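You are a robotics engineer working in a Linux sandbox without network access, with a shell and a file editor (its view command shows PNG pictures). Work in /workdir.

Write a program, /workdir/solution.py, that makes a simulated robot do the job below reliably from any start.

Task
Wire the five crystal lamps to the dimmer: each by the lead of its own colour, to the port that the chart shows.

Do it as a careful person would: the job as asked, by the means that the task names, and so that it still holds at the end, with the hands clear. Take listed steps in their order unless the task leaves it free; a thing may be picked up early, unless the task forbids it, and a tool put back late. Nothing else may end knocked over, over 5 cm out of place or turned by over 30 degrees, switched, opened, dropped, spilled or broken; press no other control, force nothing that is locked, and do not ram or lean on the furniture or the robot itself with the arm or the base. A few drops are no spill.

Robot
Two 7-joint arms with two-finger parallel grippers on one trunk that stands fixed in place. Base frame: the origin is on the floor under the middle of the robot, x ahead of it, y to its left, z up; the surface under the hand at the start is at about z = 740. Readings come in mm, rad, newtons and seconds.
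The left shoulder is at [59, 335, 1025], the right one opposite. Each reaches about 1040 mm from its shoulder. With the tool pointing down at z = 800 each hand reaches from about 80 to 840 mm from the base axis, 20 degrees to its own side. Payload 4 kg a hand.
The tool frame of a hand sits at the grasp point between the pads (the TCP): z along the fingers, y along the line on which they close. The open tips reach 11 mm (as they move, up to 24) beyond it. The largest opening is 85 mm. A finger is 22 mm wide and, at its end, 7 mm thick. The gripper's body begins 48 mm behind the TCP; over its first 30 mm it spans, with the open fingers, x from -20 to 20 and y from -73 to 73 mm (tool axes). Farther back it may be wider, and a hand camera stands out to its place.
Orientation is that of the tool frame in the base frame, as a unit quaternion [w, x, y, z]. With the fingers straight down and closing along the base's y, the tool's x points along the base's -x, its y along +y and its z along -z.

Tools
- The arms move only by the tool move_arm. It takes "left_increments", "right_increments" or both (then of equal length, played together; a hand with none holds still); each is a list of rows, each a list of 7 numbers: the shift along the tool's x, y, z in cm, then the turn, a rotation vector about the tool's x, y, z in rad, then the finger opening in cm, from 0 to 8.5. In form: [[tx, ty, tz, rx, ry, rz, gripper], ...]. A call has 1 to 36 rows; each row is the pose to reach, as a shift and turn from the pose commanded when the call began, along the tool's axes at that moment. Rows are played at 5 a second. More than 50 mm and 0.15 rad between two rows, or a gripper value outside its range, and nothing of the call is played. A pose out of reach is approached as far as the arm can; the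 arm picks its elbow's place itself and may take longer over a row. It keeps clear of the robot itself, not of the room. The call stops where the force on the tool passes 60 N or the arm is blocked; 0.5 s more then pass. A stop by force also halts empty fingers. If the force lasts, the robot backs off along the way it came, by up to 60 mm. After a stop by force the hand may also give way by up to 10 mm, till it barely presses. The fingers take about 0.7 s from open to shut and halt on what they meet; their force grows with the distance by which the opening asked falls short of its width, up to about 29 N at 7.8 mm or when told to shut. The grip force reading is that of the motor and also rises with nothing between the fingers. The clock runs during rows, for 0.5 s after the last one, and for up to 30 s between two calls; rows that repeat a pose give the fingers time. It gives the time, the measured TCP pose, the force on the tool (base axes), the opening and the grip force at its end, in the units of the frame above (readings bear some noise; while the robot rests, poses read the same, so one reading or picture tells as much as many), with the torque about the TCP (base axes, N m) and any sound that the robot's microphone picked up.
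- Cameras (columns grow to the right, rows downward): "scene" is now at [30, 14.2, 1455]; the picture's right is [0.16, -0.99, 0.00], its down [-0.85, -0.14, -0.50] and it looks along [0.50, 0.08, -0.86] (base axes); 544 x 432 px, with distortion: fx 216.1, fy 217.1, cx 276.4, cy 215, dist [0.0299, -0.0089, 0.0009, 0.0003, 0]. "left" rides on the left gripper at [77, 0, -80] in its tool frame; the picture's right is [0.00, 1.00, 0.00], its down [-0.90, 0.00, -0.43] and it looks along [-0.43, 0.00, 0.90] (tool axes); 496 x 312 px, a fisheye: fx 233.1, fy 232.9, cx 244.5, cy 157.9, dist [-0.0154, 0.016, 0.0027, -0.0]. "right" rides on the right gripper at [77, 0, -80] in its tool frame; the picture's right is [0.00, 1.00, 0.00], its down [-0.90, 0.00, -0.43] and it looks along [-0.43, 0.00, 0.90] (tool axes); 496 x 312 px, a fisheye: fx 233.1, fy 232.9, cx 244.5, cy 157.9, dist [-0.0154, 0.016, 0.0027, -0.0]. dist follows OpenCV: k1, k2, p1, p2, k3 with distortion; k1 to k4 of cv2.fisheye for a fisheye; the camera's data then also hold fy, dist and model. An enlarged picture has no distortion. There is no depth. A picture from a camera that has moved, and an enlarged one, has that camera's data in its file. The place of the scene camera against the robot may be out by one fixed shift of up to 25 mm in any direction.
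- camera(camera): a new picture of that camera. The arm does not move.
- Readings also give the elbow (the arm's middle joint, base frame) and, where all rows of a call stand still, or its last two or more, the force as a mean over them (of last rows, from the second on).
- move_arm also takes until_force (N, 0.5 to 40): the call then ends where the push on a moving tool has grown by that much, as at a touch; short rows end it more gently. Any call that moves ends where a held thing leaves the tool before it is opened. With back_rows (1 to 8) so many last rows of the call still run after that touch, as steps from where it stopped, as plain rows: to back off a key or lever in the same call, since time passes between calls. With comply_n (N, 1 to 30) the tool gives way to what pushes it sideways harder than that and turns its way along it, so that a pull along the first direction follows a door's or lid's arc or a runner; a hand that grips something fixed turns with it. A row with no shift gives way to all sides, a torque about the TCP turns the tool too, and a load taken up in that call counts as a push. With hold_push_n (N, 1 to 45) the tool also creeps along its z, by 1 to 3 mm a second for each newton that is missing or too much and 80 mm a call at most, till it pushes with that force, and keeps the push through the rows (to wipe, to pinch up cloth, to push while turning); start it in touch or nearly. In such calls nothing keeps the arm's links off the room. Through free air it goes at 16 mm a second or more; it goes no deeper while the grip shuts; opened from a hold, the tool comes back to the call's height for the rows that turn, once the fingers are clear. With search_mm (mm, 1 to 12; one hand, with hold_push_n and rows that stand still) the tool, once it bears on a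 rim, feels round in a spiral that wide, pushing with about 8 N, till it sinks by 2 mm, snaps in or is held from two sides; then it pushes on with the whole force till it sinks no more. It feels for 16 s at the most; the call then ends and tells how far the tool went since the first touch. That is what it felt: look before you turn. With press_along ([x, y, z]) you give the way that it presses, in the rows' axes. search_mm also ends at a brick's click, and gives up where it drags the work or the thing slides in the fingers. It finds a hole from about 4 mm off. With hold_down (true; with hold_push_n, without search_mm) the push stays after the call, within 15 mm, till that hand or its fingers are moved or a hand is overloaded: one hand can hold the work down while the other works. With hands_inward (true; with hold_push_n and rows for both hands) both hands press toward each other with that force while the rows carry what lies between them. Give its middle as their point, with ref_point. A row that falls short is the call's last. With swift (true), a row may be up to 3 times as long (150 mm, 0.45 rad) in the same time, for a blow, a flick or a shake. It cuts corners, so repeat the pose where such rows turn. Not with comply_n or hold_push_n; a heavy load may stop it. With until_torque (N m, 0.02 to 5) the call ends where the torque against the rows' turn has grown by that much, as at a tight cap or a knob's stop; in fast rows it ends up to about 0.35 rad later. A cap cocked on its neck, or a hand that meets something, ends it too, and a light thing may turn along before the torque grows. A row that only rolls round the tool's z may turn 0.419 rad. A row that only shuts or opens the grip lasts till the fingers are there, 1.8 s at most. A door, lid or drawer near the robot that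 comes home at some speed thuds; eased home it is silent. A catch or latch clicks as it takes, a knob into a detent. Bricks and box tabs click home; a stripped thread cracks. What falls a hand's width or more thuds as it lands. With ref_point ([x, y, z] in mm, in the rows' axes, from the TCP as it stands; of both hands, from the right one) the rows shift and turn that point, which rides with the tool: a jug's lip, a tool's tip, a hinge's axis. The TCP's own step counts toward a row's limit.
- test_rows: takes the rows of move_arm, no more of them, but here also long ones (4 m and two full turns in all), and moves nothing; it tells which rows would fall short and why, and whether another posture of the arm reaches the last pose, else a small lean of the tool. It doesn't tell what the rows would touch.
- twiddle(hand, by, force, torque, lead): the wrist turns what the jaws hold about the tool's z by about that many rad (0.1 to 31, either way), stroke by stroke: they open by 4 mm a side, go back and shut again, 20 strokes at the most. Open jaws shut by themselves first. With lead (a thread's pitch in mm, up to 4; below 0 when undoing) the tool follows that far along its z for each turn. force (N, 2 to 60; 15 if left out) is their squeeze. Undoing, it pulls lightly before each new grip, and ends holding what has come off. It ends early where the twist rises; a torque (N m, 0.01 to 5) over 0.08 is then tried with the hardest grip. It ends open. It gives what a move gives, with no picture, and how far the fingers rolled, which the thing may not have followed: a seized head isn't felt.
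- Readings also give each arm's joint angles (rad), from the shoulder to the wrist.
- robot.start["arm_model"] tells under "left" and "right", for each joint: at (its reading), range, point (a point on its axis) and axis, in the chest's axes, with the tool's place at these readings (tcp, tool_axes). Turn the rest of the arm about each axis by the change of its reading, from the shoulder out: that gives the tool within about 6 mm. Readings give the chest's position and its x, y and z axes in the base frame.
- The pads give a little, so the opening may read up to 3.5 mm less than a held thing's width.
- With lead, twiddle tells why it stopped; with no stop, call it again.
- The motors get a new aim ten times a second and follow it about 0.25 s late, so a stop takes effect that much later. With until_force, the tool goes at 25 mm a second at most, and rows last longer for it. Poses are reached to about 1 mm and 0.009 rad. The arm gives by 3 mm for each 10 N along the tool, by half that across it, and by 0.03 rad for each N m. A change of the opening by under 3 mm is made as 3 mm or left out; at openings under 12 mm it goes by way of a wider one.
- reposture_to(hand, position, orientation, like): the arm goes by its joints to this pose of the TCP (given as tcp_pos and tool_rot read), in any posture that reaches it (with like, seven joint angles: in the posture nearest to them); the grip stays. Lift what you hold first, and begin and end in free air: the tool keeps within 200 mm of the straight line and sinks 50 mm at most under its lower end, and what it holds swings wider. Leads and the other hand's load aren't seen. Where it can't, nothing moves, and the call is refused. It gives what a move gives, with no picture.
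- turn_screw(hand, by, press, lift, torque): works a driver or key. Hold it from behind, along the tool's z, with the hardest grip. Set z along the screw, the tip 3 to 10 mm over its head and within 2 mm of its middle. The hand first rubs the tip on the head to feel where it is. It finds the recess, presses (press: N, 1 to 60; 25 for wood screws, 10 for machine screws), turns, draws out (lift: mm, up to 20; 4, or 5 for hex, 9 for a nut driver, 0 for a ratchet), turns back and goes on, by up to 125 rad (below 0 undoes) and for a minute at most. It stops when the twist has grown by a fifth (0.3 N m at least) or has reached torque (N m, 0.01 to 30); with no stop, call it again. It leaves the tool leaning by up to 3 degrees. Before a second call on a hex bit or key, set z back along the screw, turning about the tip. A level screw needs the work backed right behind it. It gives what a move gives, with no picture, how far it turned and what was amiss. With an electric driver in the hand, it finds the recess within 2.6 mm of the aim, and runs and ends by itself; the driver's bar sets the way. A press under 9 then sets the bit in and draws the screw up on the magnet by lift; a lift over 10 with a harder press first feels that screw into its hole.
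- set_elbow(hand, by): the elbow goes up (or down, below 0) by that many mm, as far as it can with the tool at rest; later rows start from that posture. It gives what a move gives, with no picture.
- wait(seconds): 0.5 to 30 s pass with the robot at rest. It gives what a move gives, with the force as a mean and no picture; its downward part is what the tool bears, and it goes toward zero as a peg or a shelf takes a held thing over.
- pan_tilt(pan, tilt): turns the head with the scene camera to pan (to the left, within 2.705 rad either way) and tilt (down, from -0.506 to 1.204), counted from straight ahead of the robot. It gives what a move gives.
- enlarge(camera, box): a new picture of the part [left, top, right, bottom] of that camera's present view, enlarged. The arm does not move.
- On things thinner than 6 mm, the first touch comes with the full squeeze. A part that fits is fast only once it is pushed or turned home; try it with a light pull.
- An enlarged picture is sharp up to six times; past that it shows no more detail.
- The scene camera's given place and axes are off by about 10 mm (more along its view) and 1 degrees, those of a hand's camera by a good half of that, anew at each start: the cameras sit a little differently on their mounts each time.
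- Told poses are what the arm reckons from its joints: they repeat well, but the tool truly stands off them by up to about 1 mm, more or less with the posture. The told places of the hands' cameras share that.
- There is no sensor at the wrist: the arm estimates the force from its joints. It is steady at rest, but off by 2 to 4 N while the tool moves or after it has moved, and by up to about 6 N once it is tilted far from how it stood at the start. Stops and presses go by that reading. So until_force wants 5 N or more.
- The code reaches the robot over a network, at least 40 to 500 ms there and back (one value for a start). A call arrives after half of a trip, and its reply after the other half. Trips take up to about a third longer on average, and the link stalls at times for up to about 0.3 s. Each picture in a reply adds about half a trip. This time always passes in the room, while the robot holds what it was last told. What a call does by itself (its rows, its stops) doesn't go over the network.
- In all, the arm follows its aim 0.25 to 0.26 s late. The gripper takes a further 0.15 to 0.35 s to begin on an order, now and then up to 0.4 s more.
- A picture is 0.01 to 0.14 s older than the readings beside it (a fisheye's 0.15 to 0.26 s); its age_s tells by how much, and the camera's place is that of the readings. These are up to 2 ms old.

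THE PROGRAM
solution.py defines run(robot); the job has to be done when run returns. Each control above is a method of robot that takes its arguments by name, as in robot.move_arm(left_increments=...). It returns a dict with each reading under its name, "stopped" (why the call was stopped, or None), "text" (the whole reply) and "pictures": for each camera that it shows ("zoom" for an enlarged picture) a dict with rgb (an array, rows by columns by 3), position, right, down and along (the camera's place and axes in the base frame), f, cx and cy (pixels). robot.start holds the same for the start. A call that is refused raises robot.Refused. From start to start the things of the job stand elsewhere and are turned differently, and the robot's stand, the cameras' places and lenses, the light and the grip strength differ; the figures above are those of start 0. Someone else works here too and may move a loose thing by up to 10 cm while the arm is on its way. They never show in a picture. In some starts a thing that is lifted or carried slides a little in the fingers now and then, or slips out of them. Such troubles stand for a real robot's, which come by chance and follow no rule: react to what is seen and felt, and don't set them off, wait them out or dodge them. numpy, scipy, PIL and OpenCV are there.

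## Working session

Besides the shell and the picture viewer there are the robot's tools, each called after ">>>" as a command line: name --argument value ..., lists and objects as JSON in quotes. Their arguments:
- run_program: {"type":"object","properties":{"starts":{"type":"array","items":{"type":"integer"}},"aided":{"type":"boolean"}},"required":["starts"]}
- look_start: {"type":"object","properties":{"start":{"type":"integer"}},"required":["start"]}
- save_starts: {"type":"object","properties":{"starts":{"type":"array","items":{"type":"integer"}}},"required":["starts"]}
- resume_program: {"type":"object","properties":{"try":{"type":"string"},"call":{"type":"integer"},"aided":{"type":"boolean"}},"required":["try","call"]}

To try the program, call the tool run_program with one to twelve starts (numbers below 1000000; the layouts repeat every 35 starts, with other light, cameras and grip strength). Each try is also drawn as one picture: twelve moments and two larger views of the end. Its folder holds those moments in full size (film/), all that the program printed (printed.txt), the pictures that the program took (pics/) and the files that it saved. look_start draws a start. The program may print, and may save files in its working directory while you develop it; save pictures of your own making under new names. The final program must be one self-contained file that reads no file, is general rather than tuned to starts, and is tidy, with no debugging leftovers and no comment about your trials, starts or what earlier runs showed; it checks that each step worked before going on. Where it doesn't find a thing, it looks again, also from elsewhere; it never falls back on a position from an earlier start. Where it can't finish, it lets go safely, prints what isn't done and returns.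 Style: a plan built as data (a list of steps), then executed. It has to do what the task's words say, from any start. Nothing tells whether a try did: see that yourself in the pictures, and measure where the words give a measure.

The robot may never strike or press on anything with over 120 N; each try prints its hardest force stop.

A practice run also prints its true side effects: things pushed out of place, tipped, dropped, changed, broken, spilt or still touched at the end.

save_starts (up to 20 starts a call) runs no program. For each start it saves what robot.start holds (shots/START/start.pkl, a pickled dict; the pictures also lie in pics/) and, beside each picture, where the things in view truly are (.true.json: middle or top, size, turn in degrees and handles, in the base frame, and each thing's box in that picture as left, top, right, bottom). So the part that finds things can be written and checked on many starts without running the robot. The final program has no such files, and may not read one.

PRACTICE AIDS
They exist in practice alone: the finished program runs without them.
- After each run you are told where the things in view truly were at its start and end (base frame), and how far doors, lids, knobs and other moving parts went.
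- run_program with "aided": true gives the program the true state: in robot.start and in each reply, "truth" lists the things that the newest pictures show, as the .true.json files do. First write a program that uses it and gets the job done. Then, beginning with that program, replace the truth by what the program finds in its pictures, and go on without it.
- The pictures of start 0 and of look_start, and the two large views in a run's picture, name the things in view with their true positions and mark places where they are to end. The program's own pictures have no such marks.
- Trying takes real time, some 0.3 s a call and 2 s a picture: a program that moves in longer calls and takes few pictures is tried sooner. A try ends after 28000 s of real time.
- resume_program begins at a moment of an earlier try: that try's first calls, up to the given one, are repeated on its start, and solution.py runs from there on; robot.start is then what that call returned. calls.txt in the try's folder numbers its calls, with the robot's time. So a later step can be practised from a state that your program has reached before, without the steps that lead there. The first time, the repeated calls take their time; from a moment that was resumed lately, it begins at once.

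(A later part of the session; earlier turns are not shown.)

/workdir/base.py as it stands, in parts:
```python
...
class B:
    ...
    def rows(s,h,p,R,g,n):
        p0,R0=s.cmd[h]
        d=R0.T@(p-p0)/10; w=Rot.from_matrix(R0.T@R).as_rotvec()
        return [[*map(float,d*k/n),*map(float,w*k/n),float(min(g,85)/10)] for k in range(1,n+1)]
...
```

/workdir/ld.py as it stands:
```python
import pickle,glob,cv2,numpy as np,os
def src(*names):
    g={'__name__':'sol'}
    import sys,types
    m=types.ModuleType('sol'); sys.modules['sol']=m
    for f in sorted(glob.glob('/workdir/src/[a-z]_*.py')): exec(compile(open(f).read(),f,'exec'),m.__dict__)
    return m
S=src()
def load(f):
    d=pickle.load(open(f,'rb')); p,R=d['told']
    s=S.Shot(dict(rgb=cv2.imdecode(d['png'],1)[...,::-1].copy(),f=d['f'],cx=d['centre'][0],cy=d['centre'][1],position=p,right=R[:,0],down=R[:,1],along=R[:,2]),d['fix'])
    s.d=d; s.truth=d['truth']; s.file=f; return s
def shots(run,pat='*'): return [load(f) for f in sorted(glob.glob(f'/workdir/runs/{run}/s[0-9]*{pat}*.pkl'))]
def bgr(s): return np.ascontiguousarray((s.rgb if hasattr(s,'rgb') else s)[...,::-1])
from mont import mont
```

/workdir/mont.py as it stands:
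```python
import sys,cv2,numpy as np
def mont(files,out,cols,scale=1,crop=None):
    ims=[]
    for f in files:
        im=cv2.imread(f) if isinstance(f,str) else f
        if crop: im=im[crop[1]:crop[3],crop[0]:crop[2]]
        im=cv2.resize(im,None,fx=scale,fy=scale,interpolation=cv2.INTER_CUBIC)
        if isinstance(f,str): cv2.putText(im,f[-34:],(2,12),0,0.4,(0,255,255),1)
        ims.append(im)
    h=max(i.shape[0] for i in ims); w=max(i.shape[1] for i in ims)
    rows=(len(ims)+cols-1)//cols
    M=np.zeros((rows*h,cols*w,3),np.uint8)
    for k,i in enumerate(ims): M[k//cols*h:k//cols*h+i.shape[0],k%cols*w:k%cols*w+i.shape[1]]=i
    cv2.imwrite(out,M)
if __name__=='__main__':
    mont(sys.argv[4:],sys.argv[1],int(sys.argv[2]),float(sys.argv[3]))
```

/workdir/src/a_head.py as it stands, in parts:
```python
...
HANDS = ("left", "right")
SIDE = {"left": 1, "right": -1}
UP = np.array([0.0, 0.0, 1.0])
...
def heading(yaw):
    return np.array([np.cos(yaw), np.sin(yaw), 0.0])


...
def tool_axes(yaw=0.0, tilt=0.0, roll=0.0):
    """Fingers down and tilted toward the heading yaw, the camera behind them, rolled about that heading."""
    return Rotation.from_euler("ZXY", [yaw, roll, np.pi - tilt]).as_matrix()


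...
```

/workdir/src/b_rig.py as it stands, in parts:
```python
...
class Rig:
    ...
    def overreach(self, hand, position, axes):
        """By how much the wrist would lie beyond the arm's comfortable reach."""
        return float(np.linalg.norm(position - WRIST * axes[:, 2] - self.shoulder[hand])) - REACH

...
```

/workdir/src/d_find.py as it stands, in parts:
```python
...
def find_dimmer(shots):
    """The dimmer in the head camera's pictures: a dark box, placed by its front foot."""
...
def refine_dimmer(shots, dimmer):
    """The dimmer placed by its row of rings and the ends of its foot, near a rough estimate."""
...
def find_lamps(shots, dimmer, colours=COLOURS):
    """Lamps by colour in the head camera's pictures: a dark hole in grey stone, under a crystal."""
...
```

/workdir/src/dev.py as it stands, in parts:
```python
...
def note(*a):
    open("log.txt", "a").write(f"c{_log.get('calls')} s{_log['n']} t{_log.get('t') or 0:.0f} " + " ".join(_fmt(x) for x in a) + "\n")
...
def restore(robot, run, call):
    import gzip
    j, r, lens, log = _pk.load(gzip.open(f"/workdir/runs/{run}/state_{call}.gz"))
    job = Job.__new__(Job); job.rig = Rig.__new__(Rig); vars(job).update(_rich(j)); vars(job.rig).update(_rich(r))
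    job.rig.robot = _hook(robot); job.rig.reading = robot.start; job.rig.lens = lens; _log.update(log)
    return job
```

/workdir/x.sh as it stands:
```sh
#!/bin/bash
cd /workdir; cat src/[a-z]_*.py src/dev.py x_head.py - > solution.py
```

View /workdir/v/a.png

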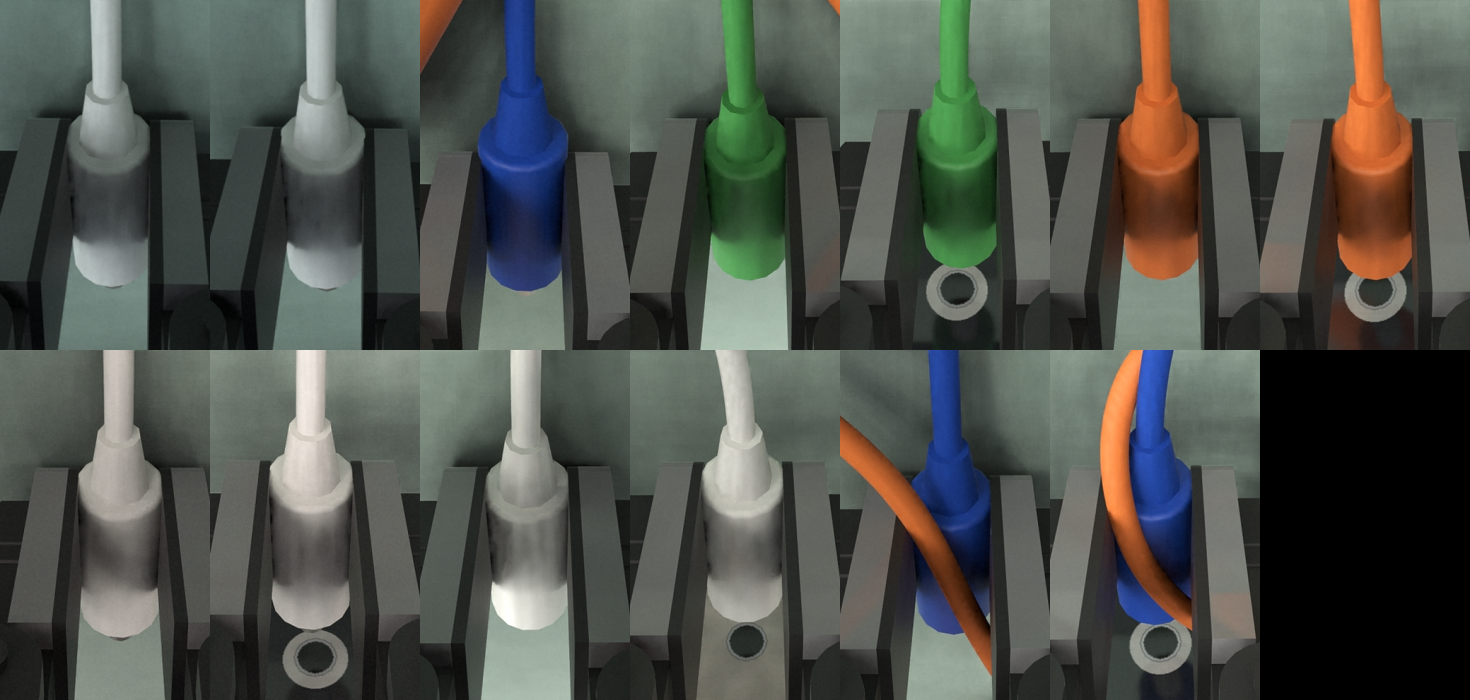

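```bash
cd /workdir && ./x.sh <<'E'
def run(robot):
    job = restore(robot, "016_start2", 48); rig = job.rig
    def test(hand, *poses):
        origin, frame = rig.aim[hand]; rows = []
        path = [rig.aim[hand]] + list(poses)
        for p, r in poses: rows.append([*(frame.T @ (p - origin) / 10).tolist(), *Rotation.from_matrix(frame.T @ r).as_rotvec().tolist(), 3.0])
        return robot.test_rows(**{hand + "_increments": rows})
    r = test("right", (np.array([600., -100, 770]), tool_axes(0, .14))); note({k: v for k, v in r.items() if k != "text"}); note(r["text"])
    r = test("right", (np.array([600., -100, 870]), tool_axes(1.7, .14)), (np.array([600., -100, 770]), tool_axes(1.7, .14))); note(r["text"])
    r = test("right", (np.array([900., 100, 770]), tool_axes(0, .14))); note(r["text"])
    note(robot.start["text"])
E
```

```text
(no output)
```

>>> resume_program --try "016_start2" --call 48 --aided true

```text
start 2: the program ran to its end; ended at 79 s after 3 calls; force stops 0; side effects: none; picture: runs/025_start2/film.png
truly, at the start (base frame, mm): orange lead middle [448.0, 101.0, 745.0]; orange plug middle [560.0, 195.0, 747.0], turned -75.0 degrees; orange plug middle [593.0, 83.0, 747.0], turned -75.0 degrees; white lead middle [365.0, -216.0, 742.0]; white plug middle [452.0, -100.0, 747.0], turned -60.0 degrees; white plug middle [509.0, -200.0, 747.0], turned -60.0 degrees; purple lead middle [379.0, 17.0, 744.0]; purple plug middle [506.0, 90.0, 747.0], turned -81.0 degrees; purple plug middle [517.0, -24.0, 747.0], turned -83.0 degrees; blue lead middle [477.0, 424.0, 743.0]; blue plug middle [588.0, 518.0, 747.0], turned -73.0 degrees; blue plug middle [621.0, 407.0, 747.0], turned -73.0 degrees; green lead middle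 [440.0, 125.0, 743.0]; green plug middle [583.0, 152.0, 747.0], turned -103.0 degrees; green plug middle [557.0, 39.0, 747.0], turned -103.0 degrees; agate lamp middle [724.0, -210.0, 822.0], turned -90.0 degrees
truly, at the end (base frame, mm): orange lead middle [448.0, 101.0, 745.0]; orange plug middle [560.0, 195.0, 747.0], turned -75.0 degrees; orange plug middle [593.0, 83.0, 747.0], turned -75.0 degrees; white lead middle [365.0, -216.0, 742.0]; white plug middle [452.0, -100.0, 747.0], turned -60.0 degrees; white plug middle [509.0, -200.0, 747.0], turned -60.0 degrees; purple lead middle [379.0, 17.0, 744.0]; purple plug middle [506.0, 90.0, 747.0], turned -81.0 degrees; purple plug middle [517.0, -24.0, 747.0], turned -83.0 degrees; blue lead middle [477.0, 424.0, 743.0]; blue plug middle [588.0, 518.0, 747.0], turned -73.0 degrees; blue plug middle [621.0, 407.0, 747.0], turned -73.0 degrees; green lead middle [440.0, 125.0, 743.0]; green plug middle [583.0, 152.0, 747.0], turned -103.0 degrees; green plug middle [557.0, 39.0, 747.0], turned -103.0 degrees; thumb nut middle [432.0, -535.0, 756.0], turned -90.0 degrees
```

```bash
cd /workdir && cat runs/025*/log.txt | cut -c1-900
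```

```text
c48 s23 t76 stopped:None every row is in reach: truth:[name:orange lead centre:[448.0 101.0 745.0] corners:[[370.0 123.0 747.0] [399.0 36.0 742.0] [571.0 77.0 747.0] [538.0 189.0 747.0]] top_z:748.0 name:orange plug centre:[560.0 195.0 747.0] size:[14.0 14.0 50.0] yaw:-75.0 tilt:89 foot_top_z:[739.0 755.0] name:orange plug centre:[593.0 83.0 747.0] size:[14.0 14.0 50.0] yaw:-75.0 tilt:90 foot_top_z:[740.0 754.0] name:white lead centre:[365.0 -216.0 742.0] corners:[[283.0 -222.0 737.0] [332.0 -287.0 742.0] [489.0 -212.0 747.0] [432.0 -112.0 747.0]] top_z:747.0 name:white plug centre:[452.0 -100.0 747.0] size:[14.0 14.0 50.0] yaw:-60.0 tilt:90 foot_top_z:[740.0 754.0] name:white plug centre:[509.0 -200.0 747.0] size:[14.0 14.0 50.0] yaw:-60.0 tilt:90 foot_top_z:[739.0 754.0] name:purple lead centre:[379.0 17.0 744.0] corners:[[305.0 54.0 744.0] [318.0 -36.0 742.0] [494.0 -26.0 747.0] [483.
c48 s23 t76 every row is in reach
c48 s23 t76 right hand would fall short: row 1, 2 (row 1: joint 6, 7 at its end (1 is at the shoulder); short by 102.0 mm and 0.541 rad; another posture of the arm reaches the last pose)
c48 s23 t76 right hand would fall short: row 1 (row 1: joint 4 at its end (1 is at the shoulder); short by 217.0 mm and 0.192 rad; no clear posture reaches the last pose from here)
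c48 s23 t76 3.56 times; it has an f, cx and cy of its own
```

```bash
cd /workdir && ./x.sh <<'E'
def run(robot):
    job = restore(robot, "016_start2", 48); rig = job.rig
    def test(hand, p, yaw, tilt):
        origin, frame = rig.aim[hand]; y0 = .75 * SIDE[hand]
        poses = [(origin + k * (p + 100 * UP - origin), tool_axes(y0 + k * (yaw - y0), k * tilt)) for k in (.25, .5, .75, 1)] + [(p, tool_axes(yaw, tilt))]
        rows = [[*(frame.T @ (q - origin) / 10).tolist(), *Rotation.from_matrix(frame.T @ r).as_rotvec().tolist(), 3.0] for q, r in poses]
        return "every row" in robot.test_rows(**{hand + "_increments": rows})["text"]
    for hand in HANDS:
        for x in (360, 520, 680):
            for y in (480, 300, 120, -30, -200):
                p = np.array([x, y * SIDE[hand], 765.]); o = rig.overreach(hand, p, tool_axes(0, .14))
                if o > 50: continue
                az = np.arctan2(*(p - rig.shoulder[hand])[1::-1])
                s = "".join("#" if test(hand, p, az + SIDE[hand] * t, .14) else "." for t in np.arange(-2.4, 4.01, .2))
                note(hand, x, y, s[:12] + "|" + s[12:], "%.0f" % o)
E
```

```text
(no output)
```

>>> resume_program --try "016_start2" --call 48

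```text
start 2: the program ran to its end; ended at 451 s after 924 calls; force stops 0; side effects: none; picture: runs/026_start2/film.png
truly, at the start (base frame, mm): orange lead middle [448.0, 101.0, 745.0]; orange plug middle [560.0, 195.0, 747.0], turned -75.0 degrees; orange plug middle [593.0, 83.0, 747.0], turned -75.0 degrees; white lead middle [365.0, -216.0, 742.0]; white plug middle [452.0, -100.0, 747.0], turned -60.0 degrees; white plug middle [509.0, -200.0, 747.0], turned -60.0 degrees; purple lead middle [379.0, 17.0, 744.0]; purple plug middle [506.0, 90.0, 747.0], turned -81.0 degrees; purple plug middle [517.0, -24.0, 747.0], turned -83.0 degrees; blue lead middle [477.0, 424.0, 743.0]; blue plug middle [588.0, 518.0, 747.0], turned -73.0 degrees; blue plug middle [621.0, 407.0, 747.0], turned -73.0 degrees; green lead middle [440.0, 125.0, 743.0]; green plug middle [583.0, 152.0, 747.0], turned -103.0 degrees; green plug middle [557.0, 39.0, 747.0], turned -103.0 degrees; agate lamp middle [724.0, -210.0, 822.0], turned -90.0 degrees
truly, at the end (base frame, mm): orange lead middle [448.0, 101.0, 745.0]; orange plug middle [560.0, 195.0, 747.0], turned -75.0 degrees; orange plug middle [593.0, 83.0, 747.0], turned -75.0 degrees; white lead middle [365.0, -216.0, 742.0]; white plug middle [452.0, -100.0, 747.0], turned -60.0 degrees; white plug middle [509.0, -200.0, 747.0], turned -60.0 degrees; purple lead middle [379.0, 17.0, 744.0]; purple plug middle [506.0, 90.0, 747.0], turned -81.0 degrees; purple plug middle [517.0, -24.0, 747.0], turned -83.0 degrees; blue lead middle [477.0, 424.0, 743.0]; blue plug middle [588.0, 518.0, 747.0], turned -73.0 degrees; blue plug middle [621.0, 407.0, 747.0], turned -73.0 degrees; green lead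 middle [440.0, 125.0, 743.0]; green plug middle [583.0, 152.0, 747.0], turned -103.0 degrees; green plug middle [557.0, 39.0, 747.0], turned -103.0 degrees; thumb nut middle [432.0, -535.0, 756.0], turned -90.0 degrees
```

```bash
cd /workdir && cat runs/026*/log.txt | cut -d' ' -f4- | column -t
```

```text
bash: column: command not found
```

```bash
cd /workdir; cat runs/026*/log.txt | awk '{printf "%-6s %4s %5s %s %s\n",$4,$5,$6,$7,$8}'
```

```text
left    360   480 ......######|##################... -409
left    360   300 ......######|##################### -445
left    360   120 ..##..######|##################### -372
left    360   -30 ...##...####|##################### -262
left    360  -200 #...##...###|##################### -116
left    520   480 ........####|##################... -264
left    520   300 ........####|####################. -287
left    520   120 ........####|##################### -238
left    520   -30 .........###|##################### -154
left    520  -200 ...........#|###########.......... -31
left    680   480 ..........##|###################.. -111
left    680   300 .........###|####################. -129
left    680   120 ..........##|##################### -92
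left    680   -30 ...........#|#########............ -25
right   360   480 ......######|##################... -414
right   360   300 ......######|##################### -448
right   360   120 ..##...#####|##################### -373
right   360   -30 ...##...####|##################### -263
right   360  -200 #...##...###|##################### -116
right   520   480 ........####|##################... -268
right   520   300 ........####|####################. -291
right   520   120 ........####|##################### -240
right   520   -30 .........###|##################### -155
right   520  -200 ...........#|###########.......... -32
right   680   480 ..........##|###################.. -115
right   680   300 .........###|####################. -132
right   680   120 ..........##|##################### -94
right   680   -30 ...........#|#########............ -27
```

```bash
cd /workdir && cat t1.py | head -30; python3 - <<'E'
from ld import *
for run in sorted(glob.glob('runs/007_*')):
    ss=shots(run[5:]); T={}
    for s in ss:
        for t in s.truth or []:
            if 'lamp' in t['name']: T[t['name']]=t
    out=[]
    for n,t in sorted(T.items(),key=lambda kv:-kv[1]['centre'][1]):
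        yaw=np.radians(t['yaw']+90); c=np.array(t['centre'])-(55 if 'dimmer' in n else 65)*S.heading(yaw)
        side=1 if c[1]>0 else -1
        tw=side*(yaw-np.arctan2(c[1]-335*side,c[0]-59))
        out.append('%s(%d,%d,%+d|%+.2f)'%(n[:3],c[0],c[1],t['yaw']+90,tw))
    print(run[9:],' '.join(out))
E
cat runs/011_start7/log.txt | cut -c1-250
```

```text
from ld import *
import time,json
ims=[]
for run in sorted(glob.glob('runs/007_*')):
    L=shots(run[5:]); t0=time.time(); sh=[L[1],L[0],L[2]]
    d=S.find_dimmer(sh); d2=S.refine_dimmer(sh,d); lamps=S.find_lamps(sh+[L[3]],d2)
    v=S.Map.level(sh,S.at_height(d2.centre,770),(-110,150),(-470,470)); im=bgr(v.rgb.clip(0,255).astype(np.uint8))
    P=lambda p:tuple(v.pixel(p).round().astype(int).tolist())
    for p in [l.centre for l in lamps.values()]+[d2.socket(k) for k in range(1,6)]: cv2.circle(im,P(p),9,(0,0,255),1)
    for l in lamps.values(): cv2.line(im,P(l.centre-36*S.UP+39*S.leftward(l.yaw)),P(l.centre-36*S.UP-39*S.leftward(l.yaw)),(0,0,255))
    ims.append(im[::-1,::-1]); print(run[14:],''.join(c[0] for c in lamps),round(time.time()-t0,1),end='; ')
mont(ims,'v/a.png',2)
start1 
start11 
start14 
start16 
start17 
start2 
start3 
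start5 
start6 
start7 
start8 
start9 
c7 s3 t6 survey (684.8,-27.5,770.0|-1.0) purple:(701.8,-198.5,770.0|0.0) blue:(707.8,-297.5,770.0|-10.3) white:(668.8,181.5,770.0|4.6) green:(686.8,-422.5,770.0|-16.0)
c12 s6 t12 survey (686.6,-29.2,770.0|-1.7) purple:(704.6,-200.2,770.0|1.1) blue:(710.6,-299.2,770.0|-9.2) white:(670.6,179.8,770.0|4.6) green:(689.6,-425.2,770.0|-16.0)
c17 s9 t18 survey (682.7,-26.6,770.0|-1.3) purple:(699.7,-196.6,770.0|0.0) blue:(705.7,-295.6,770.0|-10.3) white:(667.7,182.4,770.0|4.6) green:(684.7,-419.6,770.0|-16.0)
c22 s12 t24 survey (688.0,-30.0,770.0|-1.8) purple:(706.0,-202.0,770.0|0.0) blue:(712.0,-301.0,770.0|-10.3) white:(673.0,179.0,770.0|4.6) green:(691.0,-426.0,770.0|-16.0)
```

```bash
cd /workdir && python3 - <<'E'
from ld import *
for run in sorted(glob.glob('runs/007_*')):
    L=shots(run[5:]); sh=[L[1],L[0],L[2]]
    d=S.refine_dimmer(sh,S.find_dimmer(sh)); lamps=S.find_lamps(sh+[L[3]],d); lamps['dim']=d
    out=[]
    for n,f in sorted(lamps.items(),key=lambda kv:-kv[1].centre[1]):
        c=f.centre; side=1 if c[1]>0 else -1
        tw=side*(f.yaw-np.arctan2(c[1]-335*side,c[0]-59))
        out.append('%s(%d,%d,%+d|%+.2f)'%(n[:2],c[0],c[1],np.degrees(f.yaw),tw))
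    print(run[14:],' '.join(out))
L=shots('011_start7')
mont([bgr(L[1]),bgr(L[4]),bgr(L[0])],'v/a.png',3,1.0); print(L[1].rgb.shape)
E
```

```text
1 or(822,379,+5|+0.04) wh(684,217,-3|+0.13) di(706,56,-10|+0.22) pu(746,-119,-4|+0.38) bl(694,-235,+2|+0.12) gr(700,-339,-18|+0.31)
11 or(649,235,+22|+0.57) wh(620,77,+13|+0.67) di(611,-115,+0|+0.38) pu(596,-275,-4|+0.19) bl(662,-393,-5|+0.00) gr(589,-501,-30|+0.24)
14 or(709,204,+33|+0.78) wh(649,63,-13|+0.19) di(660,-154,-14|+0.54) pu(614,-332,-1|+0.02) bl(643,-437,-3|-0.11) gr(631,-558,-1|-0.35)
16 or(776,198,+13|+0.43) wh(699,81,+1|+0.40) di(689,-102,+11|+0.16) pu(714,-271,+8|-0.04) bl(694,-380,-1|-0.05) gr(747,-482,-26|+0.25)
17 or(697,386,+3|-0.02) wh(645,275,-18|-0.22) di(653,60,+1|+0.46) pu(647,-112,+1|+0.34) bl(653,-236,+0|+0.16) gr(686,-350,-12|+0.20)
2 or(716,413,-5|-0.22) wh(679,240,+16|+0.43) di(670,66,+14|+0.67) pu(685,-118,-3|+0.39) bl(658,-223,+0|+0.18) gr(650,-329,-13|+0.25)
3 or(579,322,-20|-0.34) wh(550,166,+5|+0.43) di(588,-38,+15|+0.24) pu(576,-220,+2|+0.18) bl(528,-319,-1|+0.05) gr(551,-426,-33|+0.40)
5 or(761,388,-9|-0.24) wh(657,220,+9|+0.35) di(662,43,+0|+0.45) pu(706,-130,+5|+0.21) bl(664,-252,+3|+0.08) gr(684,-364,-35|+0.57)
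6 or(646,333,+18|+0.32) wh(668,163,+10|+0.45) di(660,-8,+2|+0.45) pu(651,-185,+5|+0.15) bl(731,-299,+6|-0.07) gr(652,-413,-10|+0.05)
7 or(803,280,+26|+0.53) wh(668,181,+4|+0.33) di(684,-27,-1|+0.48) pu(702,-198,+0|+0.21) bl(707,-297,-9|+0.22) gr(686,-422,-16|+0.14)
8 or(606,368,+9|+0.10) wh(624,180,+21|+0.65) di(602,-5,+0|+0.55) pu(615,-186,-2|+0.30) bl(600,-295,+0|+0.07) gr(614,-401,+2|-0.16)
9 or(695,459,+10|-0.01) wh(688,298,+3|+0.12) di(695,102,+0|+0.36) pu(715,-67,+5|+0.29) bl(674,-179,-1|+0.27) gr(694,-288,-5|+0.17)
(435, 544, 3)
```

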